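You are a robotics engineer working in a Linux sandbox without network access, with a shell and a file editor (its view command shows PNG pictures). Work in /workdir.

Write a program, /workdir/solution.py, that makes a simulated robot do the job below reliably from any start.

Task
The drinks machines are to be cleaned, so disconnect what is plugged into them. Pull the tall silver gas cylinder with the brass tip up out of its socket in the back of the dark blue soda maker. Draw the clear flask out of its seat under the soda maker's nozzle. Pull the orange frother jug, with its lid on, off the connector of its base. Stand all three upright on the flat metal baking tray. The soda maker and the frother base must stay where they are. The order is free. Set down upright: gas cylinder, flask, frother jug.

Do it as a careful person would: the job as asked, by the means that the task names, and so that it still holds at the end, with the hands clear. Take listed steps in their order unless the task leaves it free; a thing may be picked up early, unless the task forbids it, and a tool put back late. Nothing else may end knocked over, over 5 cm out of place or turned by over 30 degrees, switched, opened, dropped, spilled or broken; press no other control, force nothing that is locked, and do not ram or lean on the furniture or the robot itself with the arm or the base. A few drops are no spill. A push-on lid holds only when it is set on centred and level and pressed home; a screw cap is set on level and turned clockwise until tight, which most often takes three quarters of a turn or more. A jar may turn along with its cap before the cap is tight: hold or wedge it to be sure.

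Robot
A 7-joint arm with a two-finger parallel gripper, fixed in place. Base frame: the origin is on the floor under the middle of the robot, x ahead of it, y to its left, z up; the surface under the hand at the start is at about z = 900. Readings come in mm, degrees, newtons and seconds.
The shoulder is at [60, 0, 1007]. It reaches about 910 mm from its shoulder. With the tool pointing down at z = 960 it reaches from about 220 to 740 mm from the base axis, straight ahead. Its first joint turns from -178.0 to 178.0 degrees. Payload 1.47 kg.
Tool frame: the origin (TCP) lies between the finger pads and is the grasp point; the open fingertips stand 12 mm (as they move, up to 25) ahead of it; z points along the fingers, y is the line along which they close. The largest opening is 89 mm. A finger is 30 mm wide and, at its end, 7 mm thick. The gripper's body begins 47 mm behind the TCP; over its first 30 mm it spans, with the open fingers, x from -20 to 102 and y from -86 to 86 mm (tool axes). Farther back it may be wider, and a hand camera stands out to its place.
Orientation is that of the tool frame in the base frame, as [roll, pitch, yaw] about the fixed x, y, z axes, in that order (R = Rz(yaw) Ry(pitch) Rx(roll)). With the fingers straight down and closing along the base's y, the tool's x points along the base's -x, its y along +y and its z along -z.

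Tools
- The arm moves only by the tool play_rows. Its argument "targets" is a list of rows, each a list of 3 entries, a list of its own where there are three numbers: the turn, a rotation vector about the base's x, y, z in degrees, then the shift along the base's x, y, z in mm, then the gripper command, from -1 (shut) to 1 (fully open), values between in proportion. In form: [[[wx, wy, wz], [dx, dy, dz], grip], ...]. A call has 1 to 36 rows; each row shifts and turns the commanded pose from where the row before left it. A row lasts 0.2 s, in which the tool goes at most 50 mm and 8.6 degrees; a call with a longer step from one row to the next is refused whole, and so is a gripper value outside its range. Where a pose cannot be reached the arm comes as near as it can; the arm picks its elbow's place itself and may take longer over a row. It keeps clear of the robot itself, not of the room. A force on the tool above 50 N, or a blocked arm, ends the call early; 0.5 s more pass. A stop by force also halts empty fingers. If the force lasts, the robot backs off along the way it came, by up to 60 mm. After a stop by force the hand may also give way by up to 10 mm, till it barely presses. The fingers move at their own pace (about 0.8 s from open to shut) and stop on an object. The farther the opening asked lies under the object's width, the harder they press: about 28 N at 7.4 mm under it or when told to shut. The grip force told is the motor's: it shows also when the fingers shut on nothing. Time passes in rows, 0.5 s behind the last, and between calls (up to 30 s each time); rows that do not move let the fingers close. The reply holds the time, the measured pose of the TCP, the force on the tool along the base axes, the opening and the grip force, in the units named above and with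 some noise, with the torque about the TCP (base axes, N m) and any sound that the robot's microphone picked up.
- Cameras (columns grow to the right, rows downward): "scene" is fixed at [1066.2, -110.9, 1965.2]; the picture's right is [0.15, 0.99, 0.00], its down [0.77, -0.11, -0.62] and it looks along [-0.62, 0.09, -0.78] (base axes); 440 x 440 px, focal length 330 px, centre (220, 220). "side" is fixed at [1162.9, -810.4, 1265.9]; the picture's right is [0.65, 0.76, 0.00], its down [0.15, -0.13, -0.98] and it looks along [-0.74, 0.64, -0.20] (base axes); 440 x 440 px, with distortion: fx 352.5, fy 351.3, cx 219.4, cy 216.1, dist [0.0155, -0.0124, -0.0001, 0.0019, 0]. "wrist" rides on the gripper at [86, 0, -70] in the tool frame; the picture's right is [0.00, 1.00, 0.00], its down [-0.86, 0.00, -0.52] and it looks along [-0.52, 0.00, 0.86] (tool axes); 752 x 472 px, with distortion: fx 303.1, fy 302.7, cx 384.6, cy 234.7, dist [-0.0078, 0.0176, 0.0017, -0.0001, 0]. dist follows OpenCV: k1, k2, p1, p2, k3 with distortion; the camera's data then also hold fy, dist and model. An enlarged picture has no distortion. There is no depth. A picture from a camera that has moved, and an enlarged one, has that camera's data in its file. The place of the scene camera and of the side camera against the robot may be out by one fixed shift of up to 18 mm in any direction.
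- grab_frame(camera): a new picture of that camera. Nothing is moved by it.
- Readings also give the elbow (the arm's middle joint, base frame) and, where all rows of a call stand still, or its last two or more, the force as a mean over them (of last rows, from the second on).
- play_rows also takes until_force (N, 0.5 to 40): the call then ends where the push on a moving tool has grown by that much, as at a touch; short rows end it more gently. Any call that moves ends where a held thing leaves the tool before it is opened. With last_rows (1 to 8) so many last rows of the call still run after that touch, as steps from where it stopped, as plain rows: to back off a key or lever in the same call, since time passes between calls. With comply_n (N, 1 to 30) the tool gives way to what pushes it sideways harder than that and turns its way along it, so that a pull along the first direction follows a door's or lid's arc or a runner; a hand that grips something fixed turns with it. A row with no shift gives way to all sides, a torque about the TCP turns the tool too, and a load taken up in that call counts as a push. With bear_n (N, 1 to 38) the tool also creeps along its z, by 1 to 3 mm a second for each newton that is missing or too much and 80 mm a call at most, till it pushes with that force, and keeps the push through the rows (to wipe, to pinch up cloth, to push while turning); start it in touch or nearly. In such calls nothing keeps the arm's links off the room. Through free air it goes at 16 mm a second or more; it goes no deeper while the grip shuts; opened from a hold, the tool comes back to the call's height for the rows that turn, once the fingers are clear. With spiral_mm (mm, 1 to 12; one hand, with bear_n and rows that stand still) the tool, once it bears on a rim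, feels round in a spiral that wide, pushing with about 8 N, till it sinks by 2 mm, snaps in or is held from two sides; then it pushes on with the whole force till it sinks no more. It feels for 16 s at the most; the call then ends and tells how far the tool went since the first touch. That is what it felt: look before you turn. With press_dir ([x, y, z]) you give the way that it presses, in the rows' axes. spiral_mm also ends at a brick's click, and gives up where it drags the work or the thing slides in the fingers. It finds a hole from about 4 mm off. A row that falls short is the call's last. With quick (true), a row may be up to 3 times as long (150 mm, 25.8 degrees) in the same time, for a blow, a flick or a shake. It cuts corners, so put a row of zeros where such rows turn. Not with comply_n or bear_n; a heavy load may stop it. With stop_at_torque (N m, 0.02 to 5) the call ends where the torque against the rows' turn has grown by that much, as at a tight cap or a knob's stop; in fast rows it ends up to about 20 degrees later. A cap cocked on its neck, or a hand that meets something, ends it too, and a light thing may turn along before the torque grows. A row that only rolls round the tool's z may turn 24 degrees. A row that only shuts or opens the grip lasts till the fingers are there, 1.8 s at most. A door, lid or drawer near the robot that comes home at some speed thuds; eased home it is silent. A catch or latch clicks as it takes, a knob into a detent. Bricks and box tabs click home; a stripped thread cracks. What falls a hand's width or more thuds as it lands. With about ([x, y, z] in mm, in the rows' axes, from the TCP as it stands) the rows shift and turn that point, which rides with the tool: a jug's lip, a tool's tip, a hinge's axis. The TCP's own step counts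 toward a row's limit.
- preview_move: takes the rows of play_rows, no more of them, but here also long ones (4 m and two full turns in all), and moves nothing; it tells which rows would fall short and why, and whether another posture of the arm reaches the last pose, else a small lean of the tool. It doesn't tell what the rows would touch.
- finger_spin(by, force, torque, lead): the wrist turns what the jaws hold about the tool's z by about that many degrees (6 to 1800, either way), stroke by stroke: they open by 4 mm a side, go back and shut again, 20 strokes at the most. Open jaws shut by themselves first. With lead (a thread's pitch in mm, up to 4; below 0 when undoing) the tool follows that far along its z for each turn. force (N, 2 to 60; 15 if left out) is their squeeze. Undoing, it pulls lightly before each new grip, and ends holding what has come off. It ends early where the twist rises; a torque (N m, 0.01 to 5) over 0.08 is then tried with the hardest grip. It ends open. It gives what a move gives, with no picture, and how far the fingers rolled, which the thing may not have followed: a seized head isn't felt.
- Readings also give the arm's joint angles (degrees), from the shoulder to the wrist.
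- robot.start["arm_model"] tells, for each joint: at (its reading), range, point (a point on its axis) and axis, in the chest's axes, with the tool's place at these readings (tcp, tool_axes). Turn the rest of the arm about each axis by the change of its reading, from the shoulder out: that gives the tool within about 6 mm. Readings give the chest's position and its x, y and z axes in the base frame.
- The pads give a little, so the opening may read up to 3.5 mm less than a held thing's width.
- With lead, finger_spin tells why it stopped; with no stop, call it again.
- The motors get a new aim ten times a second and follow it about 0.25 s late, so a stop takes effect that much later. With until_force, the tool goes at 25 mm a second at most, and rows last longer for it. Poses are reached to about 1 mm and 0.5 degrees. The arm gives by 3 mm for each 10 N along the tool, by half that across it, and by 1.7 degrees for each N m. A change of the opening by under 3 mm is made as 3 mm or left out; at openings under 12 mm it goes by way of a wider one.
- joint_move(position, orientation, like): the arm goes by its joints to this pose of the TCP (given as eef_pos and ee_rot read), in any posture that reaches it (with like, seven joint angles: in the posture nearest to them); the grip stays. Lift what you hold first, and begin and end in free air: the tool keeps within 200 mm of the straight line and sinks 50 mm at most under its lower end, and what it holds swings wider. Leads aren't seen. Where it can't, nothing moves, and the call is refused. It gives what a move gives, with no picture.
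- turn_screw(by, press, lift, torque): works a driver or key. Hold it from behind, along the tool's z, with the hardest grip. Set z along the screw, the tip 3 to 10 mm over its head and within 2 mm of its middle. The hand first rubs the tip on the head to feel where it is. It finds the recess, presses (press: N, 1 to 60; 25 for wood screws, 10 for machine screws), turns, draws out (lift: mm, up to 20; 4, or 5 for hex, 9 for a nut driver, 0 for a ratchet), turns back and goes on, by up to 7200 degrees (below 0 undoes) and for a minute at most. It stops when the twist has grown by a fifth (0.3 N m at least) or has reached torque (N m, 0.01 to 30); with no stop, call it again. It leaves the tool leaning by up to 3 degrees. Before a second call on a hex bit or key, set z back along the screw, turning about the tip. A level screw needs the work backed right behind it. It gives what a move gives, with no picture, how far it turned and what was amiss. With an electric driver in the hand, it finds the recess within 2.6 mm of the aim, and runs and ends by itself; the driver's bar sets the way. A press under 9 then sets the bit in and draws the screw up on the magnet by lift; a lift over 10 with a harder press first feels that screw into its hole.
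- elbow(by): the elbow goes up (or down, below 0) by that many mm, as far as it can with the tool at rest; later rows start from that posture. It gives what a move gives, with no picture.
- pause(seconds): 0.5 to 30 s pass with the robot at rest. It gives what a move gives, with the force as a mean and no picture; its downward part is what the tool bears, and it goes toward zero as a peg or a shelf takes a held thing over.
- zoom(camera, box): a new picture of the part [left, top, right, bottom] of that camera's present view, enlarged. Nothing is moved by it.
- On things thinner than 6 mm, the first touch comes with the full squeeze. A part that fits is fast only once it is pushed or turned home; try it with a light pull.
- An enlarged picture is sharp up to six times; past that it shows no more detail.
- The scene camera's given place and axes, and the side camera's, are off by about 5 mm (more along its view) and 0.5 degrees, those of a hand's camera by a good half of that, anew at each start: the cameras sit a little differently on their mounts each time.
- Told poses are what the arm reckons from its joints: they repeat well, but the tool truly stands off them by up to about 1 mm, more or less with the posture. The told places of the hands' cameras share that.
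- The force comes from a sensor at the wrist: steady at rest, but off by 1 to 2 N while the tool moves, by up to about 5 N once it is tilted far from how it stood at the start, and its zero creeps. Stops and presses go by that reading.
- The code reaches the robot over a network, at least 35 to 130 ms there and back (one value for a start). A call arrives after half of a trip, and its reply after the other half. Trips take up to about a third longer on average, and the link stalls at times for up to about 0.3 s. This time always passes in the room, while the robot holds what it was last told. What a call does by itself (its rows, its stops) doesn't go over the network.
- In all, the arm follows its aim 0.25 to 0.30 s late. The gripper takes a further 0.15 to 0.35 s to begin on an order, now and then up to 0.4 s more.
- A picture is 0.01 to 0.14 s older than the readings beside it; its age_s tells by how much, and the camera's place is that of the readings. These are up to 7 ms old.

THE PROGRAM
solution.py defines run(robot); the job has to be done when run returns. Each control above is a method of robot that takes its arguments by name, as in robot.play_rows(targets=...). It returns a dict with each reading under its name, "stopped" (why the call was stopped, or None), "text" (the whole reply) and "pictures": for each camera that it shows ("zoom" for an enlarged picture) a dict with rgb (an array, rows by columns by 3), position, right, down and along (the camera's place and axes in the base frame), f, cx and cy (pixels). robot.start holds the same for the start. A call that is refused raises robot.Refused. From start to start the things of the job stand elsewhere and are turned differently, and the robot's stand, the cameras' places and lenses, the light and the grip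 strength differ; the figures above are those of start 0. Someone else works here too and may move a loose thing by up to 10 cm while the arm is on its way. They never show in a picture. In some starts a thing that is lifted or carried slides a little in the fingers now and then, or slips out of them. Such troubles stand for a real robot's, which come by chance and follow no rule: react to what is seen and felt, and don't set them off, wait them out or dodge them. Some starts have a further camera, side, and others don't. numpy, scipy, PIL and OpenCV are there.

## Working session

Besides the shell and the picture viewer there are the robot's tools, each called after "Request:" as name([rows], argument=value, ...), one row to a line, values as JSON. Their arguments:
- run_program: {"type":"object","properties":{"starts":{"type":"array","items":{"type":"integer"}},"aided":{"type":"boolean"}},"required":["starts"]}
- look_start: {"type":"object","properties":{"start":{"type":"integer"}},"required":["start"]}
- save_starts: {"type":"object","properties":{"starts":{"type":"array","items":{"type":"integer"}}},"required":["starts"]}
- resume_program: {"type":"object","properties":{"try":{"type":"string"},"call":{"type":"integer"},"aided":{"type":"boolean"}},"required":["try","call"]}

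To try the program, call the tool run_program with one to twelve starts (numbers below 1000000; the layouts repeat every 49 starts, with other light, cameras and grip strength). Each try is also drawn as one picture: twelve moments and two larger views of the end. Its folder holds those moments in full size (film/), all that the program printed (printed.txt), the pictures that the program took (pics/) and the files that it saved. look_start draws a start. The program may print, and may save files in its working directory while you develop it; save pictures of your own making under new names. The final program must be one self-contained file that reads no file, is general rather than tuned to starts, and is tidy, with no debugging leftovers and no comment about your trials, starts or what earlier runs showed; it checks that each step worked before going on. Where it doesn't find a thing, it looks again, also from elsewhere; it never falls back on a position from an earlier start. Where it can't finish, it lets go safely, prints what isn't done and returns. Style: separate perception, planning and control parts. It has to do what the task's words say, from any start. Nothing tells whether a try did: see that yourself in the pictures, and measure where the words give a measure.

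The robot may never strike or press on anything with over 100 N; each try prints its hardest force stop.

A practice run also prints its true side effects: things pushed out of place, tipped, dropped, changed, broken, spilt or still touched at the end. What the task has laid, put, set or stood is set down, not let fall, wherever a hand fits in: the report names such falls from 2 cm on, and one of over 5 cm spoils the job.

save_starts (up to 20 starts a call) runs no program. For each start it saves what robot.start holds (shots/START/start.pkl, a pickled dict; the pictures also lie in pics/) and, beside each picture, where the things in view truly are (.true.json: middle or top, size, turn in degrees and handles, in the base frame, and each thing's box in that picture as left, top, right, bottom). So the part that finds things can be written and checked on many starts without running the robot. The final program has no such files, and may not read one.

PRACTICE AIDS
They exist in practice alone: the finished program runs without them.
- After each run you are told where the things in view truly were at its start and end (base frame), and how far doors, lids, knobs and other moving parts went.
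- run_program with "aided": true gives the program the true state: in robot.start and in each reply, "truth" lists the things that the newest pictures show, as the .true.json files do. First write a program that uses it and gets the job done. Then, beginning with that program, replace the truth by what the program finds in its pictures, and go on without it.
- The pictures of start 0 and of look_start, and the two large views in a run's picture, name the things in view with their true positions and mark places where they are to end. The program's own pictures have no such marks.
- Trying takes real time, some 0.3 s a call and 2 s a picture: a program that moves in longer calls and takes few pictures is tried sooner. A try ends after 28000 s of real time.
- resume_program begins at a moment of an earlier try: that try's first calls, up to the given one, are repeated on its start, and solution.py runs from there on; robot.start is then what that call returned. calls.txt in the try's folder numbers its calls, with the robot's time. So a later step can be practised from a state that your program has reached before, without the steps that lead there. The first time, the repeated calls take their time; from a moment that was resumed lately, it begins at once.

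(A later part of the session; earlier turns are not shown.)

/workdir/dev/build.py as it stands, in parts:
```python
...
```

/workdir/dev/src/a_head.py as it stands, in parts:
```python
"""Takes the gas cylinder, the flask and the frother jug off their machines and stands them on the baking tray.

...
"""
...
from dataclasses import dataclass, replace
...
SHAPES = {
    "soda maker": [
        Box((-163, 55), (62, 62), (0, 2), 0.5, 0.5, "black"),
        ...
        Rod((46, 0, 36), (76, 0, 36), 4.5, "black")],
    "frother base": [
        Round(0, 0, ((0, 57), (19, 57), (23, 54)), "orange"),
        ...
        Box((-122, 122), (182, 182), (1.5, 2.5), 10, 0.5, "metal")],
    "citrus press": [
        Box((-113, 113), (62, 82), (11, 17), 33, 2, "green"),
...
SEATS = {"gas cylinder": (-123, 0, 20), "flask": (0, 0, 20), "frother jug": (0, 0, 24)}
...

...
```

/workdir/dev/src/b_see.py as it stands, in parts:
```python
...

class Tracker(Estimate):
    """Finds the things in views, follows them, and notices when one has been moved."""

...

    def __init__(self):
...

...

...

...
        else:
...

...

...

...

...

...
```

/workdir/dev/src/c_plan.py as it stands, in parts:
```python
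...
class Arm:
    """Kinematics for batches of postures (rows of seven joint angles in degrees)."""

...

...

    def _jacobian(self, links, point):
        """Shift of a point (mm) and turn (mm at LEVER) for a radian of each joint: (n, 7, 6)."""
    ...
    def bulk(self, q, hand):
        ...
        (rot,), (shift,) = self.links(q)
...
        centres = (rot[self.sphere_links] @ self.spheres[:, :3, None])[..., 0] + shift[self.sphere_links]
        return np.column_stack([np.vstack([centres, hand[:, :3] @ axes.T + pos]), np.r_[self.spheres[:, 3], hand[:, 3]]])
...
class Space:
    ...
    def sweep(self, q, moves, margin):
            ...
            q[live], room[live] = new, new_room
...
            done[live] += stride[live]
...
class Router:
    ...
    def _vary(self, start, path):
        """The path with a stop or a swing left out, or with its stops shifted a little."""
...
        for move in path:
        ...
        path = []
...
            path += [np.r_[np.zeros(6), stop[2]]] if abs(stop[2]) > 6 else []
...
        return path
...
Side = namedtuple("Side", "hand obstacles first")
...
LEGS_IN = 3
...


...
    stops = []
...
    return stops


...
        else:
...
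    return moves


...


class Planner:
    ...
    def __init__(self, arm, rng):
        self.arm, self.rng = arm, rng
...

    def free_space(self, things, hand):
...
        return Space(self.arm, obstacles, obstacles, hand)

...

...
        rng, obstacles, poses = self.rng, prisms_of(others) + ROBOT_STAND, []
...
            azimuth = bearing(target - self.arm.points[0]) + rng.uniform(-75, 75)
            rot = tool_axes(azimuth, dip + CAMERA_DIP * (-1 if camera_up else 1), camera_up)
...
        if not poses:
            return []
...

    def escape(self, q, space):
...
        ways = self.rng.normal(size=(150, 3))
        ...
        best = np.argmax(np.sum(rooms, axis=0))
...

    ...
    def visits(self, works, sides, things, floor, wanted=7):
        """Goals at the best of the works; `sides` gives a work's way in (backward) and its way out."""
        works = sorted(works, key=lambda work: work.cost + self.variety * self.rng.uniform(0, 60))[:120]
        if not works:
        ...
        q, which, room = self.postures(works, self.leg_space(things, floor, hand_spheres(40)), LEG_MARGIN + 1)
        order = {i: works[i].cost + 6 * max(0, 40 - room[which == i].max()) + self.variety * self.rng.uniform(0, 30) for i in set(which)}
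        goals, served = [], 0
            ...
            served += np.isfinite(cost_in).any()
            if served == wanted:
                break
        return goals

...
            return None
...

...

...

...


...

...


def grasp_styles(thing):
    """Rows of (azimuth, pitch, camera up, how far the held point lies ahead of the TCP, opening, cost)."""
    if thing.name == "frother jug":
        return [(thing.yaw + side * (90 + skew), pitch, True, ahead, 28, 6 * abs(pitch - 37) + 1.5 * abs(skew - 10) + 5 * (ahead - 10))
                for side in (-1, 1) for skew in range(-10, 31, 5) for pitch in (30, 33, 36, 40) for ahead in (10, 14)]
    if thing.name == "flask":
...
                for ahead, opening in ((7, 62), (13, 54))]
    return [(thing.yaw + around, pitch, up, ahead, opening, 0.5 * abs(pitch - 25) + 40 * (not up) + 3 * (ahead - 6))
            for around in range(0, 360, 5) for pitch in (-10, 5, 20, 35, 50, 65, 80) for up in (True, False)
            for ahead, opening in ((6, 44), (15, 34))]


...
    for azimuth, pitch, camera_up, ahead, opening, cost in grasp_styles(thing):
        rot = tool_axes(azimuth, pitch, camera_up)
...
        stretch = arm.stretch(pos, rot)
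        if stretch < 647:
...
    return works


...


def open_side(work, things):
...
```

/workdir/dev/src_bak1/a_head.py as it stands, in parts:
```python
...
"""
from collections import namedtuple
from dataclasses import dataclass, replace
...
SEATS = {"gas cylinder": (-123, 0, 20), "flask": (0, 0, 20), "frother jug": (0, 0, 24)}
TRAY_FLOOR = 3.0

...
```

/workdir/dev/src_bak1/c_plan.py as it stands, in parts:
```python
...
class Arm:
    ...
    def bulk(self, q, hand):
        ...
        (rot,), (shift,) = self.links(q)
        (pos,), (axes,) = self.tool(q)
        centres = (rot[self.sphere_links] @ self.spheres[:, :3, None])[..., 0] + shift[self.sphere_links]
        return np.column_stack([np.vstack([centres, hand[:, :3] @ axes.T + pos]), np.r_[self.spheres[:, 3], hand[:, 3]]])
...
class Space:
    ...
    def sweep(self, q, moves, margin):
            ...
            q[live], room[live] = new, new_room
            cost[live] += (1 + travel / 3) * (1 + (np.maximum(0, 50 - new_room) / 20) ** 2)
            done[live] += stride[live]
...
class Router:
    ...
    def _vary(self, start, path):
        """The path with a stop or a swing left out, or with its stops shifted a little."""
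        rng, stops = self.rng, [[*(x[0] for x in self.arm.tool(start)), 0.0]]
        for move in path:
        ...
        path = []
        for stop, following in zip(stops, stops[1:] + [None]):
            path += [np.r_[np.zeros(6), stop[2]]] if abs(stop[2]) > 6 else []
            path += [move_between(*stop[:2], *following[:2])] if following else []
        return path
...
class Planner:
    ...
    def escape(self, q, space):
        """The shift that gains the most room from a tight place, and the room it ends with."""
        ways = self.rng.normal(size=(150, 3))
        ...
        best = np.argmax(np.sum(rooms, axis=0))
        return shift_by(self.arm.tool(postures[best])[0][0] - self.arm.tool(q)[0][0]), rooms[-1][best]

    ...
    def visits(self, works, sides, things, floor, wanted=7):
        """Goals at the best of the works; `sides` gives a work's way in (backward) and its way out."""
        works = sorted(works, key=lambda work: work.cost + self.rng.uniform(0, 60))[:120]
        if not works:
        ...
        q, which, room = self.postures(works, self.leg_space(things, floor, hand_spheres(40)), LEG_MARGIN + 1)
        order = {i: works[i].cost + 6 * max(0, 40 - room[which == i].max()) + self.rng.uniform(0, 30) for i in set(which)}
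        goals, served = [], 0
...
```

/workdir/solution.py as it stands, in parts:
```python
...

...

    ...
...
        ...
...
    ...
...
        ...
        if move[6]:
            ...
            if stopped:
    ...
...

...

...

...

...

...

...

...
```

```bash
cd /workdir && cp -r dev/src dev/src_bak1 && python3 - <<'EOF'
import re
p='/workdir/dev/src/c_plan.py';s=open(p).read()
def rep(a,b):
    global s
    assert s.count(a)==1,(s.count(a),a)
    s=s.replace(a,b)
rep("cost[live] += (1 + travel / 3) * (1 + (np.maximum(0, 50 - new_room) / 20) ** 2)",
    "cost[live] += (1 + travel / 3) * (1 + (np.maximum(0, 50 - new_room) / 20) ** 2 + (np.maximum(0, 17 - new_room) / 2) ** 2)")
# looks
a=s.index("    def looks(self");b=s.index("    def escape(self")
s=s[:a]+'''    def looks(self, target, distances, things, others, hand, shunned):
        """Goals from which the hand camera has a free view of the target past the others, away from shunned places."""
        rng, obstacles, poses = self.rng, prisms_of(others) + ROBOT_STAND, []
        for _ in range(400):
            dip, camera_up, distance = rng.uniform(25, 70), rng.random() < 0.6, rng.uniform(*distances)
            azimuth = bearing(target - self.arm.points[0]) + rng.uniform(-75, 75)
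            rot = tool_axes(azimuth, dip + CAMERA_DIP * (-1 if camera_up else 1), camera_up)
            eye = target - distance * rot @ [-np.sin(np.radians(CAMERA_DIP)), 0, np.cos(np.radians(CAMERA_DIP))]
            pos = eye - rot @ CAMERA_PLACE
            if (self.arm.stretch(pos, rot) < 630 and all(np.linalg.norm(eye - place) > 120 for place in shunned)
                    and prism_distance(np.linspace(eye, target, 20)[:-3], obstacles).min() > 40):
                poses.append((pos, rot, 0.3 * (distance - distances[0])))
        if not poses:
            return []
        q, which, room = self.postures(poses[:90], self.free_space(things, hand), MARGIN + 20, 8)
        return [Goal(posture, np.zeros((0, 7)), poses[i][2] + 2 * max(0, 70 - free), 0, None) for posture, i, free in zip(q, which, room)]

'''+s[b:]
rep('''        self.arm, self.rng = arm, rng

    def free_space(self, things, hand):
        obstacles = prisms_of(things) + CLUTTER
''','''        self.arm, self.rng = arm, rng
        self.variety, self.blocks = 1.0, CLUTTER

    def free_space(self, things, hand):
        obstacles = prisms_of(things) + self.blocks
''')
rep("key=lambda work: work.cost + self.rng.uniform(0, 60))[:120]","key=lambda work: work.cost + self.variety * self.rng.uniform(0, 60))[:120]")
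rep("6 * max(0, 40 - room[which == i].max()) + self.rng.uniform(0, 30) for i in set(which)}","6 * max(0, 40 - room[which == i].max()) + self.variety * self.rng.uniform(0, 30) for i in set(which)}")
rep('''            if served == wanted:
                break
        return goals
''','''            if served == wanted:
                break
        return goals

    def plan(self, q, goals, things, hand, floor=0, upright=False):
        """The way from a posture to the best of the goals, or None."""
        router = Router(self.free_space(things, hand), self.leg_space(things, floor, hand), self.rng, upright)
        found = router.route(q, goals)
        if not found:
            return None
        goal, moves = found
        stops = stops_of(*self.arm.pose(q), [*moves, *goal.legs])
        end = router.space.follow(q, np.array([[*moves, *goal.legs]]), -np.inf)[0][0]
        return Plan(stops[:len(moves)], stops[len(moves):], goal.work, floor, end)

    def still_free(self, q, plan, things, hand):
        """Whether the rest of a plan can be made from this posture, with a little leeway on the margins."""
        moves = moves_through(*self.arm.pose(q), plan.way + plan.legs)[None]
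        q, way_cost = self.free_space(things, hand).follow(q, moves[:, :len(plan.way)], MARGIN - 5)
        leg_cost = self.leg_space(things, plan.floor, hand).follow(q, moves[:, len(plan.way):], LEG_MARGIN - 4)[1]
        return np.isfinite(way_cost + leg_cost)[0]

    def pick(self, q, thing, others):
        """A plan to take a thing and bring it out into free room."""
        things, hold = others + [thing], HOLDS[thing.name]
        goals = self.visits(grasps(self.arm, thing, others), lambda work: (open_side(work, things), loaded_side(work, others, hold.lift)),
                            others, PICK_FLOOR)
        return self.plan(q, goals, things, hand_spheres(hold.width + 21), PICK_FLOOR)

    def carry(self, q, grasp, tray, others):
        """A plan to stand the held thing on the tray, keeping it upright all the way."""
        works = [work for spot, cost in tray_spots(self.arm, tray, grasp.thing, others) for work in settings(self.arm, grasp, spot, cost, others)]
        goals = self.visits(works, lambda work: (loaded_side(work, others, HOVER), open_side(work, others + [work.thing])), others, TRAY_CLEAR)
        return self.plan(q, goals, others, loaded_hand(grasp), TRAY_CLEAR, upright=True)
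''')
rep('''LEGS_IN = 3
''','''# A pose on the way; with a rise, a swing of the elbow at that pose.
Stop = namedtuple("Stop", "pos rot rise")
# The stops through free room and those of the legs, the work, the arm's height over the counter on the legs, and the last posture.
Plan = namedtuple("Plan", "way legs work floor end")
LEGS_IN = 3
PICK_FLOOR, TRAY_CLEAR, HOVER = 112.0, 70.0, 40.0


def stops_of(pos, rot, moves):
    stops = []
    for move in moves:
        pos, rot = pos + move[:3], turn(move[3:6]) @ rot
        stops.append(Stop(pos, rot, move[6]))
    return stops


def moves_through(pos, rot, stops):
    moves = np.zeros((len(stops), 7))
    for move, stop in zip(moves, stops):
        if stop.rise:
            move[6] = stop.rise
        else:
            move[:], pos, rot = move_between(pos, rot, stop.pos, stop.rot), stop.pos, stop.rot
    return moves


def following(pose, before, now):
    """A stop or work that was planned for a thing at one place, for the thing at another."""
    return pose._replace(pos=now.place(before.local(pose.pos)), rot=turn(UP * (now.yaw - before.yaw)) @ pose.rot)
''')
rep('''    def _jacobian(self''','''    def pose(self, q):
        (pos,), (rot,) = self.tool(q)
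        return pos, rot

    def _jacobian(self''')
rep("        (pos,), (axes,) = self.tool(q)\n","        pos, axes = self.pose(q)\n")
rep("rng, stops = self.rng, [[*(x[0] for x in self.arm.tool(start)), 0.0]]","rng, stops = self.rng, [[*self.arm.pose(start), 0.0]]")
rep("return shift_by(self.arm.tool(postures[best])[0][0] - self.arm.tool(q)[0][0]), rooms[-1][best]","return self.arm.pose(postures[best])[0] - self.arm.pose(q)[0]")
rep('"""The shift that gains the most room from a tight place, and the room it ends with."""','"""The shift that gains the most room from a tight place."""')
rep("        for stop, following in zip(stops, stops[1:] + [None]):","        for stop, after in zip(stops, stops[1:] + [None]):")
rep("path += [move_between(*stop[:2], *following[:2])] if following else []","path += [move_between(*stop[:2], *after[:2])] if after else []")
a=s.index("# How each thing is held")
s=s[:a]+'''# How each thing is held: the point in its frame, its width there, the lift that frees it from its seat, how far the
# fingers must draw back to be clear of it, and about what it weighs.
Hold = namedtuple("Hold", "point width lift back weight")
HOLDS = {"frother jug": Hold((81.5, 0, 78), 12, 25, 45, 4.0), "flask": Hold((0, 0, 205), 42, 10, 50, 1.3),
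         "gas cylinder": Hold((0, 0, 290), 23, 62, 45, 9.5)}


def grasp_styles(thing):
    """Rows of (azimuth, pitch, camera up, how far the held point lies ahead of the TCP, opening, cost)."""
    if thing.name == "frother jug":
        return [(thing.yaw + side * (90 + skew), pitch, True, ahead, 28, 6 * abs(pitch - 37) + 1.5 * abs(skew - 10) + 5 * (ahead - 10))
                for side in (-1, 1) for skew in range(-10, 31, 5) for pitch in (30, 33, 36, 40) for ahead in (10, 14)]
    if thing.name == "flask":
        return [(thing.yaw + around, pitch, up, ahead, opening, abs(pitch) + 40 * (not up) + 3 * (ahead - 7))
                for around in range(0, 360, 10) for up, pitches in ((True, (-5, 0, 5, 10)), (False, (5, 15, 22))) for pitch in pitches
                for ahead, opening in ((7, 62), (13, 54))]
    return [(thing.yaw + around, pitch, up, ahead, opening, 0.5 * abs(pitch - 25) + 40 * (not up) + 3 * (ahead - 6))
            for around in range(0, 360, 5) for pitch in (-10, 5, 20, 35, 50, 65, 80) for up in (True, False)
            for ahead, opening in ((6, 44), (15, 34))]


def grasps(arm, thing, others):
    """The poses from which the open hand fits round the thing, and the shut one can lift it."""
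    hold, fixed, own, works = HOLDS[thing.name], prisms_of(others), prisms_of([thing]), []
    for azimuth, pitch, camera_up, ahead, opening, cost in grasp_styles(thing):
        rot = tool_axes(azimuth, pitch, camera_up)
        pos = thing.place(hold.point) - ahead * rot[:, 2]
        stretch = arm.stretch(pos, rot)
        if stretch < 647:
            room = hand_room(hand_spheres(opening), [pos - back * rot[:, 2] for back in (0, 10, 20, 35)], rot, fixed + own)
            lifted = hand_room(hand_spheres(hold.width), [pos + hold.lift * UP], rot, fixed)
            if room > 1.2 and lifted > 2.5:
                works.append(Work(pos, rot, opening, thing, cost + 12 * max(0, 10 - min(room, lifted)) + max(0, stretch - 600)))
    return works


def loaded_hand(work):
    return np.vstack([hand_spheres(HOLDS[work.thing.name].width), load_spheres(work.thing, work.pos, work.rot)])


def open_side(work, things):
    return Side(hand_spheres(work.opening), prisms_of(things), -HOLDS[work.thing.name].back * work.rot[:, 2])


def loaded_side(work, others, lift):
    return Side(loaded_hand(work), prisms_of(others), UP * lift)


def floor_left(tray, thing):
    """How far the foot of a thing is from the edge of the tray's floor, across and along the tray."""
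    return TRAY_HALF - np.abs(tray.local(thing.origin)[:2]) - SHAPES[thing.name][0].profile[0][1]


def tray_spots(arm, tray, thing, others):
    """Places on the tray with their costs. It is filled from its far end, so that the arm never reaches past a tall thing."""
    standing = [other for other in others if other.name in HOLDS and floor_left(tray, other).min() > 0]
    away = -np.sign(tray.local(arm.points[0])[:2])
    slot = away * ((-20, 112), (25, -12), (-50, -105))[len(standing)]
    half = floor_left(tray, replace(thing, x=tray.x, y=tray.y)) - 22
    for local in half * np.array(list(product(np.linspace(-1, 1, 5), np.linspace(-1, 1, 9)))):
        spot = tray.place([*local, TRAY_FLOOR])
        yield spot, np.linalg.norm(local - slot) + sum(3 * max(0, 135 - np.linalg.norm(other.origin - spot)) for other in standing)


def settings(arm, grasp, spot, cost, others):
    """The poses at which the held thing stands on the spot, turned any way."""
    hand, obstacles, works = loaded_hand(grasp), prisms_of(others), []
    for spin in range(-180, 180, 10):
        thing = grasp.thing.moved(spot - grasp.thing.origin, spin)
        pos, rot = following(grasp, grasp.thing, thing)[:2]
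        stretch = arm.stretch(pos, rot)
        if stretch < 635 and (room := hand_room(hand, [pos, pos + HOVER * UP], rot, obstacles)) > 12:
            works.append(Work(pos, rot, grasp.opening, thing, cost + 3 * max(0, 40 - room) + max(0, stretch - 580)))
    return works
'''
open(p,'w').write(s)

p='/workdir/dev/src/a_head.py';s=open(p).read()
rep("from collections import namedtuple","from collections import Counter, namedtuple")
rep("TRAY_FLOOR = 3.0","TRAY_FLOOR, TRAY_HALF = 3.0, np.array([122.0, 182.0])")
open(p,'w').write(s)

p='/workdir/dev/src/b_see.py';s=open(p).read()
a=s.index("class Tracker(")
s=s[:a]+'''class Tracker(Estimate):
    """Finds the things in views, follows them, and notices when one has been moved."""

    FAIR, GOOD, PLAIN_HANDLE = 0.3, 0.42, 0.55
    CLOSE = 600.0

    def __init__(self):
        super().__init__()
        self.close_views, self.handle_rating = Counter(), 0.0

    def members(self, without=None):
        return [member for thing in self.things.values() for member in thing.members() if member.name != without]

    def holder(self, name):
        """The machine that a thing sits in, or else the thing itself; None if its place isn't known."""
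        return next((thing for thing in self.things.values() if name in (thing.name, *thing.seated)), None)

    def take(self, name):
        """Notes that a thing has left its place."""
        holder = self.holder(name)
        if holder.name == name:
            del self.things[name]
        else:
            self.things[holder.name] = replace(holder, seated=tuple(other for other in holder.seated if other != name))

    def relocate(self, thing):
        """Notes that a thing is at a place that is only roughly known, with all that stands on it."""
        before = self.things.get(thing.name)
        if before and thing.name == "tray":
            for rider in self.others("tray"):
                if rider.name in SEATS and (np.abs(before.local(rider.origin)[:2]) < TRAY_HALF).all():
                    self.put(rider.moved(thing.place(before.local(rider.origin)) - rider.origin, thing.yaw - before.yaw), 10, 5)
        if "frother jug" in (thing.name, *thing.seated):
            self.handle_rating = 0.0
        self.put(thing, 25, 8)
        self.close_views[thing.name] = 0

    def well_known(self, name):
        """Whether a thing has been seen well enough to put the fingers round it."""
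        holder = self.holder(name)
        return self.close_views[holder.name] >= 2 and (name != "frother jug" or self.handle_rating > self.PLAIN_HANDLE)

    def find(self, thing, views):
        """Looks for a thing all over the counter; the place that the views bear out best is taken."""
        others = self.others(thing.name)
        for view in views:
            view.correct(self.errors[view.camera])

        def support(place):
            matches = [view.match(place, others, 36, 5) for view in views]
            return sum(match.share ** 2 * max(match.rating - self.FAIR, -0.05) for match in matches if match.share > 0.2)

        places = [match.thing for view in views for match in view.candidates(thing) if match.rating > self.FAIR]
        votes = [support(place) for place in places]
        if not places or max(votes) < 0.1:
            return False
        self.relocate(places[np.argmax(votes)])
        return True

    def _turn_handle(self, view, thing):
        """The frother with its handle where this view shows it, unless another view has shown it better."""
        found = view.handle(thing, self.others(thing.name))
        if found.rating > self.handle_rating:
            self.handle_rating = found.rating
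            if abs(wrapped(found.thing.yaw - thing.yaw)) > 6:
                self.put(found.thing, 4, 5)
                return found.thing
        return thing

    def update(self, view):
        """Takes in a view. Tells for each thing that it should show: "seen", "moved" or "missing"."""
        view.correct(self.errors[view.camera])
        report, shown = {}, []
        for name in list(self.things):
            thing, others, reach = self.things[name], self.others(name), self.mismatch(view, name)
            if name in ("flask", "frother base") and not thing.seated:
                continue
            found, wide = view.match(thing, others, reach, min(reach / 3, 10)), view.match(thing, others, 130, 24)
            if wide.share > 0.5 and wide.rating > max(self.GOOD, 1.35 * found.rating) and found.share > 0.3:
                found, report[name] = wide, "moved"
                self.relocate(found.thing)
            elif found.share > 0.3:
                report[name] = "seen" if found.rating > self.FAIR else "missing"
            if report.get(name, "missing") == "missing":
                continue
            place = found.thing
            if view.camera == "wrist" and found.share > 0.5 and np.linalg.norm(view.eye - place.origin) < self.CLOSE:
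                self.close_views[name] += 1
                if "frother jug" in (name, *place.seated):
                    place = self._turn_handle(view, place)
            shown.append(place)
        if shown:
            self.fuse(view, shown)
        return report
'''
open(p,'w').write(s)
EOF
cat > dev/src/d_ctl.py <<'EOF'
# =============================================================================
# Control
# =============================================================================

FREE_PACE, LOADED_PACE, LEG_PACE, FINE_PACE, TOUCH_PACE = 32.0, 25.0, 15.0, 5.0, 3.0
BUMP = 6.0


class Setback(Exception):
    """A step didn't go as planned."""


class Driver:
    """The robot's readings and its plain motions."""

    FULL_OPENING = 89.0

    def __init__(self, robot):
        self.robot, self.grip = robot, 1.0
        self._read(robot.start)

    def _read(self, reply):
        self.q, self.pos = np.array(reply["joint angles"]), np.array(reply["eef_pos"])
        self.rot = Rotation.from_euler("xyz", reply["ee_rot"], degrees=True).as_matrix()
        self.force, self.width = np.array(reply["ft_force"]), reply["gripper_width"]
        return reply.get("stopped")

    def _call(self, control, **arguments):
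        try:
            return self._read(getattr(self.robot, control)(**arguments))
        except self.robot.Refused as refusal:
            raise Setback(refusal) from None

    def move(self, move, pace, guard=None):
        """Makes a straight move, eased in and out, or an elbow swing. Tells why it was stopped, if it was."""
        if move[6]:
            return self._call("elbow", by=float(move[6]))
        count = max(2, int(np.ceil(1.35 * move_length(move * [1, 1, 1, 1.4, 1.4, 1.4, 1]) / pace)))
        times = (np.arange(count) + 0.5) / count
        shares = np.minimum(1, 4 * np.minimum(times, 1 - times))
        for part in np.array_split(shares / shares.sum(), 1 + (count - 1) // 36):
            rows = [[(share * move[3:6]).tolist(), (share * move[:3]).tolist(), self.grip] for share in part]
            stopped = self._call("play_rows", targets=rows, **({"until_force": guard} if guard else {}))
            if stopped:
                return stopped
        return None

    def fingers(self, opening):
        self.grip = 2 * opening / self.FULL_OPENING - 1
        self._call("play_rows", targets=3 * [[[0, 0, 0], [0, 0, 0], self.grip]])

    def steady_force(self):
        self._call("pause", seconds=0.5)
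        return self.force

    def picture(self, camera):
        return self.robot.grab_frame(camera=camera)["pictures"][camera]


@dataclass
class Load:
    """A thing in the hand: how it was grasped, what it came from, and the ways back there and away from there."""

    grasp: Work
    source: Thing
    way_off: list
    trail: list
    weight: float = 0.0
    carry: Plan = None

    @property
    def name(self):
        return self.grasp.thing.name


class Job:
    """Takes one step after another, each chosen by what is known of the things at that moment."""

    BODIES = (Thing("tray", 0, 0), Thing("citrus press", 0, 0), Thing("soda maker", 0, 0, seated=("flask", "gas cylinder")),
              Thing("frother base", 0, 0, seated=("frother jug",)))
    STEPS, TRIES = 70, 6

    def __init__(self, robot):
        self.driver, self.arm, self.rng = Driver(robot), Arm(robot.start), np.random.default_rng(0)
        self.tracker, self.planner = Tracker(), Planner(self.arm, self.rng)
        self.load, self.way_out, self.sought = None, [], list(self.BODIES)
        self.tries, self.viewpoints, self.checked = Counter(), [], False
        self.cameras = sorted(robot.start["pictures"])
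        self.search([self.view(camera, robot.start["pictures"][camera]) for camera in self.cameras])

    def run(self):
        for _ in range(self.STEPS):
            try:
                if not self.step():
                    break
            except Setback as setback:
                print(f"Setback: {setback}.")
        self.let_go_safely()
        left = [name for name in HOLDS if not self.on_tray(name)]
        print(f"Not done: {', '.join(left)} not stood on the tray." if left else "All three things stand on the tray.")

    def step(self):
        """Does what comes next. False when nothing is left that can be done."""
        self.get_clear()
        due = [name for name in HOLDS if self.tracker.holder(name) and not self.on_tray(name) and self.tries[name] < self.TRIES]
        due.sort(key=lambda name: self.tries[name] // 2)
        if self.load:
            self.deliver()
        elif self.sought:
            self.look_around()
        elif "tray" not in self.tracker.things:
            return False
        elif due and not self.tracker.close_views["tray"] and self.tries["tray"] < 2:
            self.tries["tray"] += 1
            self.inspect("tray")
        elif due and not self.tracker.well_known(due[0]):
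            self.tries[due[0]] += 0.25
            self.inspect(self.tracker.holder(due[0]).name)
        elif due:
            self.tries[due[0]] += 1
            self.fetch(due[0])
        elif not self.checked:
            self.checked = True
            self.inspect("tray")
        else:
            return False
        return True

    def on_tray(self, name):
        things = self.tracker.things
        return name in things and "tray" in things and floor_left(things["tray"], things[name]).min() > -3

    def obstacles(self):
        return self.tracker.members(without="tray")

    def hand(self):
        return loaded_hand(self.load.grasp) if self.load else hand_spheres(max(self.driver.width, 20))

    # Looking

    def view(self, camera, picture=None):
        return View(camera, picture or self.driver.picture(camera), self.arm.bulk(self.driver.q, self.hand()))

    def search(self, views):
        self.sought = [thing for thing in self.sought if not self.tracker.find(thing, views)]
        for view in views:
            self.tracker.update(view)

    def watch(self, cameras=("scene", "wrist")):
        """Takes in new pictures. Gives them, and the names of the things that have been moved."""
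        views = [self.view(camera) for camera in cameras]
        reports = [self.tracker.update(view) for view in views]
        return views, [name for report in reports for name, verdict in report.items() if verdict == "moved"]

    def look_at(self, target, distances):
        """Brings the hand camera to a new place from which it sees the target."""
        things, hand = self.obstacles(), self.hand()
        others = [thing for thing in things if np.linalg.norm((thing.origin - target)[:2]) > 135]
        plan = self.planner.plan(self.driver.q, self.planner.looks(target, distances, things, others, hand, self.viewpoints[-2:]), things, hand)
        if not plan:
            raise Setback("no way to a place to look from")
        self.travel(plan)
        self.viewpoints.append(self.driver.pos + self.driver.rot @ CAMERA_PLACE)

    def inspect(self, name):
        middle = {"soda maker": (-55, 0, 200), "frother base": (0, 0, 70), "gas cylinder": (0, 0, 150)}.get(name, (0, 0, 60))
        self.look_at(self.tracker.things[name].place(middle), (290, 470))

    def look_around(self):
        """Looks for the things not yet found from another place, keeping off the counter while a tall one is among them."""
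        self.tries["search"] += 1
        if self.tries["search"] > self.TRIES:
            print(f"Not found: {', '.join(thing.name for thing in self.sought)}.")
            self.sought, self.tries["search"] = [], 0
            return
        self.look_at(np.array([520, (-350, 350, 0)[self.tries["search"] % 3], TABLE + 100]), (450, 750))
        self.search([self.view(camera) for camera in self.cameras])

    # Moving

    def go(self, stop, pace, guard=None):
        """Moves to a stop, and checks that the hand got there and still has what it held."""
        driver = self.driver
        move = moves_through(driver.pos, driver.rot, [stop])[0]
        if self.load:
            self.load.trail.append(Stop(driver.pos, driver.rot, -stop.rise))
        stopped = driver.move(move, pace, guard) if stop.rise or move_length(move) > 1 else None
        if self.load and not self.gripping(self.load.name):
            self.lose()
        if stopped:
            raise Setback(stopped.split(";")[0])
        if move_length(move_between(driver.pos, driver.rot, stop.pos, stop.rot)) > 15:
            raise Setback("the arm fell short of a pose")

    def shifted(self, shift):
        return Stop(self.driver.pos + shift, self.driver.rot, 0)

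    def travel(self, plan):
        """Follows a plan's way through free room, looking at each stop whether the rest of it is still good."""
        while plan.way:
            if not self.planner.still_free(self.driver.q, plan, self.obstacles(), self.hand()):
                raise Setback("the planned way is no longer free")
            stop, plan = plan.way[0], plan._replace(way=plan.way[1:])
            self.go(stop, LOADED_PACE if self.load else FREE_PACE)
            if not stop.rise:
                self.watch_still()

    def watch_still(self):
        moved = self.watch()[1]
        if moved:
            raise Setback(f"the {moved[0]} has been moved")

    def go_in(self, stop, pace):
        """Makes a leg toward the work, and keeps its beginning as a stop of the way out."""
        if move_length(move_between(self.driver.pos, self.driver.rot, stop.pos, stop.rot)) > 4:
            self.way_out.insert(0, self.shifted(0))
            self.go(stop, pace, BUMP)
            self.watch_still()

    def get_clear(self):
        """Leaves the work by its way out, and draws away from whatever is still too near."""
        while self.way_out:
            self.go(self.way_out.pop(0), LEG_PACE, BUMP)
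        space = self.planner.free_space(self.obstacles(), self.hand())
        wanted = MARGIN - 5 + 2 * max((self.tracker.doubt(name) for name in ("citrus press", "soda maker") if name in self.tracker.things), default=10)
        if space.clearance(self.driver.q)[0] < min(wanted, 35):
            self.go(self.shifted(self.planner.escape(self.driver.q, space)), LEG_PACE, BUMP)

    # Taking and setting down

    def gripping(self, name):
        return -7 < self.driver.width - HOLDS[name].width < 5

    def fetch(self, name):
        """Takes a thing off its place and brings it out into free room."""
        source, others = self.tracker.holder(name), [thing for thing in self.obstacles() if thing.name != name]
        self.planner.variety, self.checked = max(1, self.tries[name] - 1), False
        plan = self.planner.pick(self.driver.q, source if source.name == name else source.member(name), others)
        carry = plan and self.planner.carry(plan.end, plan.work, self.tracker.things["tray"], others)
        if not carry:
            raise Setback(f"no way found to bring the {name} to the tray")
        self.driver.fingers(plan.work.opening)
        self.travel(plan)
        for leg, pace in zip(plan.legs, (LEG_PACE, LEG_PACE, FINE_PACE)):
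            now = self.tracker.holder(name)
            if np.linalg.norm(following(plan.work, source, now).pos - plan.work.pos) > 10 or abs(now.yaw - source.yaw) > 5:
                raise Setback(f"the {name} isn't where it was taken to be")
            self.go_in(following(leg, source, now), pace)
        thing = now if now.name == name else now.member(name)
        self.grip(plan.work._replace(pos=self.driver.pos, rot=self.driver.rot, thing=thing))
        self.load.carry = carry
        self.draw_out([following(leg, source, now) for leg in plan.legs[LEGS_IN:]])

    def grip(self, grasp):
        name, unloaded = grasp.thing.name, self.driver.steady_force()
        self.driver.fingers(0)
        if not self.gripping(name):
            self.driver.fingers(grasp.opening)
            self.tracker.relocate(self.tracker.holder(name))
            raise Setback(f"the fingers didn't close on the {name}")
        self.load, self.way_out = Load(grasp, self.tracker.holder(name), self.way_out, [], unloaded[2]), []
        self.tracker.take(name)

    def draw_out(self, legs):
        """Lifts the load off its seat and takes it out along the legs; what snags is put back."""
        load, expected = self.load, HOLDS[self.load.name].weight
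        self.way_out = list(legs)
        try:
            self.go(self.way_out.pop(0), FINE_PACE, min(38, expected + 7 * self.tries[load.name]))
            load.weight -= self.driver.steady_force()[2]
            if load.weight > 1.5 * expected + 3:
                raise Setback(f"more than the {load.name} hangs on the hand")
            while self.way_out:
                self.go(self.way_out.pop(0), LEG_PACE, BUMP)
        except Setback:
            if self.load:
                self.put_back()
            raise

    def lose(self):
        """Notes that the load has slipped out: near its place it is taken to be back there, else it is sought."""
        load, self.load = self.load, None
        self.driver.fingers(load.grasp.opening)
        if np.linalg.norm((self.driver.pos - load.grasp.pos)[:2]) < 15:
            self.tracker.relocate(load.source)
        else:
            self.sought.append(Thing(load.name, 0, 0))
        raise Setback(f"the {load.name} slipped out of the fingers")

    def put_back(self):
        """Takes the load back the way it came and lets go of it there."""
        load, trail = self.load, self.load.trail[::-1]
        try:
            for stop in trail[:-1]:
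                self.go(stop, LEG_PACE, BUMP)
        finally:
            if self.load:
                self.lower(self.driver.pos[2] - load.grasp.pos[2] + 5)
                self.release(load.way_off)
                self.tracker.relocate(load.source)

    def lower(self, depth):
        """Lowers the load, by `depth` at most, till what is under it bears its weight. Tells whether that happened."""
        driver, bottom = self.driver, self.driver.pos[2] - depth
        hanging, borne = driver.steady_force()[2], 0.0
        for _ in range(30):
            if borne > min(self.load.weight, HOLDS[self.load.name].weight) + 1 or driver.pos[2] < bottom + 1:
                break
            if borne < 0.5 and not driver.move(shift_by(UP * (bottom - driver.pos[2])), TOUCH_PACE, 2.5):
                return False
            driver.move(shift_by(-0.8 * UP), TOUCH_PACE)
            borne = driver.steady_force()[2] - hanging
        return borne > 0.5

    def release(self, way_out):
        self.driver.fingers(self.load.grasp.opening)
        self.load, self.way_out = None, list(way_out)

    def deliver(self):
        """Carries the load to the tray and stands it there."""
        load, tray = self.load, self.tracker.things["tray"]
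        plan, load.carry = load.carry, None
        self.tries[load.name] += 0.5 * (not plan)
        if self.tries[load.name] > self.TRIES + 3:
            return self.put_back()
        if not plan or not self.planner.still_free(self.driver.q, plan, self.obstacles(), self.hand()) or floor_left(tray, plan.work.thing).min() < 12:
            self.planner.variety = max(1, self.tries[load.name] - 1)
            plan = self.planner.carry(self.driver.q, load.grasp, tray, self.obstacles())
        if not plan:
            raise Setback(f"no way found to bring the {load.name} to the tray")
        self.travel(plan)
        for leg in plan.legs[:LEGS_IN - 1]:
            self.go_in(leg, LEG_PACE)
        self.way_out.insert(0, self.shifted(0))
        touched = self.lower(self.driver.pos[2] - plan.work.pos[2] + 8)
        if not self.gripping(load.name):
            self.lose()
        if not touched or self.driver.pos[2] - plan.work.pos[2] > 30:
            raise Setback(f"the {load.name} didn't touch down on the tray's floor")
        self.watch_still()
        thing = load.grasp.thing.moved(0 * UP, bearing(self.driver.rot[:, 2]) - bearing(load.grasp.rot[:, 2]))
        thing = thing.moved((self.driver.pos - following(load.grasp, load.grasp.thing, thing).pos) * [1, 1, 0] + UP * (TABLE + TRAY_FLOOR - thing.foot))
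        if floor_left(self.tracker.things["tray"], thing).min() < 3:
            raise Setback("the tray isn't where it was taken to be")
        lift = self.driver.pos - plan.work.pos
        self.release([leg._replace(pos=leg.pos + lift) for leg in plan.legs[LEGS_IN:]])
        self.tracker.put(thing, 4, 4)
        self.get_clear()
        self.watch()

    def let_go_safely(self):
        for _ in range(4):
            try:
                if self.load:
                    self.put_back()
                return self.get_clear()
            except Setback as setback:
                print(f"Setback: {setback}.")


def run(robot):
    Job(robot).run()
EOF
cat > dev/src/x_log.py <<'EOF'
import time,pickle,traceback
_T={};_D=[];_t0=time.time()
def _truth_bodies(T,K):
    B={}
    try:
        m=T['soda maker'];h=np.array(T['soda maker head']['centre']);mc=np.array(m['centre'])
        if 'yaw0' not in _T:
            f=np.array(T['soda flask']['centre']);c=np.array(T['gas cylinder']['centre']);_T['yaw0']=float(bearing(f-c))-m['yaw']
        yaw=m['yaw']+round(wrapped(_T['yaw0'])/90)*90;o=mc+54*heading(yaw);B['soda maker']=Thing('soda maker',*o[:2],yaw)
    except KeyError: pass
    if 'frother jug' in T:
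        j=T['frother jug'];jc=np.array(j['centre'])-22*heading(j['yaw']);n='frother jug' if 'frother jug' in K else 'frother base'
        if n in K and (n=='frother jug' or K[n].seated): B[n]=Thing(n,*jc[:2],j['yaw'])
    for n,k,d in (('tray','baking tray',90),('citrus press','lever citrus press',-90),('flask','soda flask',0),('gas cylinder','gas cylinder',0)):
        if k in T: B[n]=Thing(n,*T[k]['centre'][:2],T[k]['yaw']+d)
    return B
def _errs(tr):
    B=_truth_bodies(_T,tr.things);o=[]
    for n,t in tr.things.items():
        if n in B:
            s=SYMMETRY.get(n,360);b=B[n];o.append(f'{n[-4:]} {np.hypot(t.x-b.x,t.y-b.y):.1f}/{(t.yaw-b.yaw+s/2)%s-s/2:.1f}/d{tr.doubt(n):.0f}')
    return ' '.join(o)
class _Spy:
    def __init__(s,r):
        s.r=r;s.start=r.start;s.Refused=r.Refused;s.n=0;s.job=None;s.note(r.start)
    def note(s,o):
        for t in o.get('truth',[]):
            old=_T.get(t['name'])
            held=s.job and s.job.load and s.job.load.name in t['name']
            if old and not held and np.linalg.norm(np.subtract(old['centre'],t['centre']))>4: print('   TRUTH',t['name'],old['centre'],old.get('yaw'),'->',t['centre'],t.get('yaw'),'tilt',t.get('tilt'))
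            if held and s.job.load.name.split()[-1]==t['name'].split()[-1]:
                d=s.job.driver;az=bearing(d.rot[:,2]);print('   HELD',((np.array(t['centre'])-d.pos)@turn(UP*az)).round(0),'tilt',t.get('tilt'),'yaw',round(wrapped(t['yaw']-az)))
            _T[t['name']]=t
    def __getattr__(s,name):
        def f(**k):
            o=getattr(s.r,name)(**k);s.n+=1;s.note(o)
            if name!='grab_frame':
                tg=k.get('targets');what=name if not tg else f'rows{len(tg)} {np.sum([r[1] for r in tg],axis=0).round().astype(int)} {np.sum([r[0] for r in tg],axis=0).round().astype(int)}'
                snd=[l for l in o['text'].split('\n') if 'sound' in l.lower() or 'heard' in l.lower()]
                print(f' #{s.n}',what,k.get('by',''),f"t{o['clock']}",o['eef_pos'],'F',o['ft_force'],'T',o['torque'],'w',o['gripper_width'],o['gripper_force'],('STOP '+o['stopped'][:110]) if o['stopped'] else '',snd or '')
            return o
        return f
def _wrap(cls,name,show):
    g=getattr(cls,name)
    def f(self,*a,**k):
        t=time.time();r=g(self,*a,**k);show(self,a,r,time.time()-t);return r
    setattr(cls,name,f)
def _dw(w): return '' if w is None else f'{w.pos.round()} az{bearing(w.rot[:,2]):.0f} p{np.degrees(np.arcsin(-w.rot[2,2])):.0f}{"" if w.rot[2,0]>0 else "dn"} o{w.opening} c{w.cost:.0f}'
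def _plan(s,a,r,t): print('  PLAN',len(a[1]),'goals',r and ''.join('e' if x.rise else 'm' for x in r.way),r and _dw(r.work),f'{t:.0f}s')
_wrap(Planner,'plan',_plan)
_wrap(Tracker,'find',lambda s,a,r,t:print('  FIND',a[0].name,r,s.things.get(a[0].name)))
_wrap(Tracker,'update',lambda s,a,r,t:print('   see',a[0].camera[:5],','.join(n[-4:]+('' if v=='seen' else '='+v.upper()) for n,v in r.items()),'|',_errs(s),f'h{s.handle_rating:.2f}'))
def _pre(name):
    g=getattr(Job,name)
    def f(self,*a):
        print('==',name,*[x for x in a if isinstance(x,str)],f'[{time.time()-_t0:.0f}s]');return g(self,*a)
    setattr(Job,name,f)
for _n in ('inspect','look_around','fetch','deliver','put_back','lose','lower','grip'): _pre(_n)
_view=Job.view
def _v(self,camera,picture=None):
    self.driver.robot.job=self;picture=picture or self.driver.picture(camera);v=_view(self,camera,picture)
    _D.append(dict(camera=camera,picture={**picture,'rgb':cv2.imencode('.png',np.ascontiguousarray(picture['rgb']))[1]},spheres=v.robot_spheres,q=self.driver.q,T=dict(_T),n=self.driver.robot.n,
        state=[(t.name,t.x,t.y,t.yaw,t.foot,t.seated) for t in self.tracker.things.values()],errors=dict(self.tracker.errors),cov=self.tracker.covariance.copy(),load=self.load and self.load.name))
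    return v
Job.view=_v
_run=run
def run(robot):
    try: _run(_Spy(robot))
    except Exception: traceback.print_exc(file=__import__('sys').stdout)
    finally:
        pickle.dump(dict(start={k:v for k,v in robot.start.items() if k!='pictures'},shots=_D),open('data.pkl','wb'));print(f'END {time.time()-_t0:.0f}s'+' '*2600)
EOF
python3 dev/build.py a_head b_see c_plan d_ctl x_log && python3 -c "import solution" && python3 -m pyflakes solution.py 2>&1 | head; cat shots/0/pics/000_scene.true.json | head -c 1500
```

```text
python3.13: No module named pyflakes
{"time_s": 0.0, "things": [{"name": "gas cylinder", "centre": [396.0, 281.0, 1073.0], "size": [60.0, 60.0, 305.0], "yaw": 97.0, "tilt": 0, "foot_top_z": [920.0, 1225.0], "box": [290, 181, 318, 240]}, {"name": "baking tray", "centre": [570.0, -458.0, 909.0], "size": [390.0, 270.0, 18.0], "yaw": -90.0, "tilt": 0, "foot_top_z": [900.0, 918.0], "box": [29, 268, 157, 360]}, {"name": "soda flask", "centre": [518.0, 295.0, 1028.0], "size": [80.0, 78.0, 215.0], "yaw": 97.0, "tilt": 0, "foot_top_z": [920.0, 1135.0], "box": [300, 229, 332, 276]}, {"name": "frother jug", "centre": [560.0, 472.0, 987.0], "size": [136.0, 92.0, 125.0], "yaw": 90.0, "tilt": 0, "foot_top_z": [924.0, 1049.0], "handles": [[560.0, 532.0, 996.0]], "box": [343, 240, 390, 282]}, {"name": "soda maker", "centre": [464.0, 289.0, 1075.0], "size": [124.0, 218.0, 350.0], "yaw": 97.0, "tilt": 0, "foot_top_z": [900.0, 1250.0], "box": [278, 186, 336, 286]}, {"name": "milk frother base", "centre": [577.0, 450.0, 915.0], "size": [116.0, 150.0, 29.0], "yaw": 90.0, "tilt": 0, "foot_top_z": [900.0, 929.0], "box": [338, 259, 373, 297]}, {"name": "citrus press ram", "centre": [550.0, -170.0, 1209.0], "moves": "slides", "axis": [0.0, 0.0, -1.0], "now": -0.0, "shut_open":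 [0.0, 85.0], "box": [159, 215, 190, 263]}, {"name": "citrus press lever", "centre": [472.0, -121.0, 1428.0], "handles": [[463.0, -120.0, 1485.0]], "moves": "turns", "axis": [0.0, 1.0, 0.0], "pivot": [500.0, -130.0, 1260.0], "now": -0.0, "shut_open": [0.0, 105.0], 
```

Request:
run_program(starts=[0], aided=true)

```text
start 0: the program ran to its end; ended at 668 s after 265 calls; force stops 0; side effects: soda flask tipped; soda flask was dropped, not set down; picture: runs/017_start0/film.png
truly, at the start (base frame, mm): gas cylinder middle [396.0, 281.0, 1073.0], turned 97.0 degrees; baking tray middle [570.0, -458.0, 909.0], turned -90.0 degrees; soda flask middle [518.0, 295.0, 1028.0], turned 97.0 degrees; frother jug middle [560.0, 472.0, 987.0], turned 90.0 degrees; soda maker middle [464.0, 289.0, 1075.0], turned 97.0 degrees; milk frother base middle [577.0, 450.0, 915.0], turned 90.0 degrees; citrus press ram middle [550.0, -170.0, 1209.0], slid to -0.0 (shut 0.0, open 85.0); citrus press lever middle [472.0, -121.0, 1428.0], turned to -0.0 degrees (shut 0.0, open 105.0); lever citrus press middle [535.0, -170.0, 1095.0], turned 90.0 degrees; gas key middle [518.0, 295.0, 1228.0], slid to -0.0 (shut 0.0, open 3.0); soda maker head middle [515.0, 295.0, 1197.0], slid to 0.4 (shut 0.0, open 30.0); lettuce heart leaf middle [640.0, 35.0, 911.0], turned 90.0 degrees; salad plate middle [670.0, 35.0, 910.0], turned 90.0 degrees; lettuce heart leaf middle [700.0, 35.0, 912.0], turned 90.0 degrees
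truly, at the end (base frame, mm): gas cylinder middle [614.0, -429.0, 1057.0], turned 55.0 degrees; baking tray middle [569.0, -458.0, 909.0], turned -90.0 degrees; soda flask middle [528.0, -345.0, 942.0], turned 10.0 degrees; frother jug middle [533.0, -551.0, 966.0], turned 108.0 degrees; soda maker middle [464.0, 289.0, 1075.0], turned 97.0 degrees; milk frother base middle [577.0, 450.0, 915.0], turned 90.0 degrees; frother lid middle [540.0, -573.0, 1037.0], turned 118.0 degrees; lever citrus press middle [535.0, -170.0, 1095.0], turned 90.0 degrees; citrus press ram middle [550.0, -170.0, 1209.0], slid to -0.0 (shut 0.0, open 85.0); dinner fork middle [510.0, -707.0, 901.0], turned -89.0 degrees; citrus press lever middle [472.0, -121.0, 1428.0], turned to -0.0 degrees (shut 0.0, open 105.0)
truly, parts that move: citrus press ram slides from 0 (shut) to 85 (open) mm: -0 at the start, -0 to -0 on the way, -0 at the end; citrus press lever turns from 0 (shut) to 105 (open) degrees: -0 at the start, -0 to -0 on the way, -0 at the end; gas key slides from 0 (shut) to 3 (open) mm: -0 at the start, -0 to -0 on the way, -0 at the end; soda maker head slides from 0 (shut) to 30 (open) mm: 0.4 at the start, 0.3 to 0.4 on the way, 0.3 at the end; frother key slides from 0 (shut) to 3 (open) mm: -0 at the start, -0 to -0 on the way, -0 at the end; egg boiler switch turns from -8 (shut) to 8 (open) degrees: -8 at the start, -8 to -8 on the way, -8 at the end; cutlery top drawer slides from 0 (shut) to 414 (open) mm: 0 at the start, 0 to 0 on the way, 0 at the end; spinner basket turns from 0 (shut) to 360 (open) degrees: 0 at the start, 0 to 0 on the way, 0 at the end
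```

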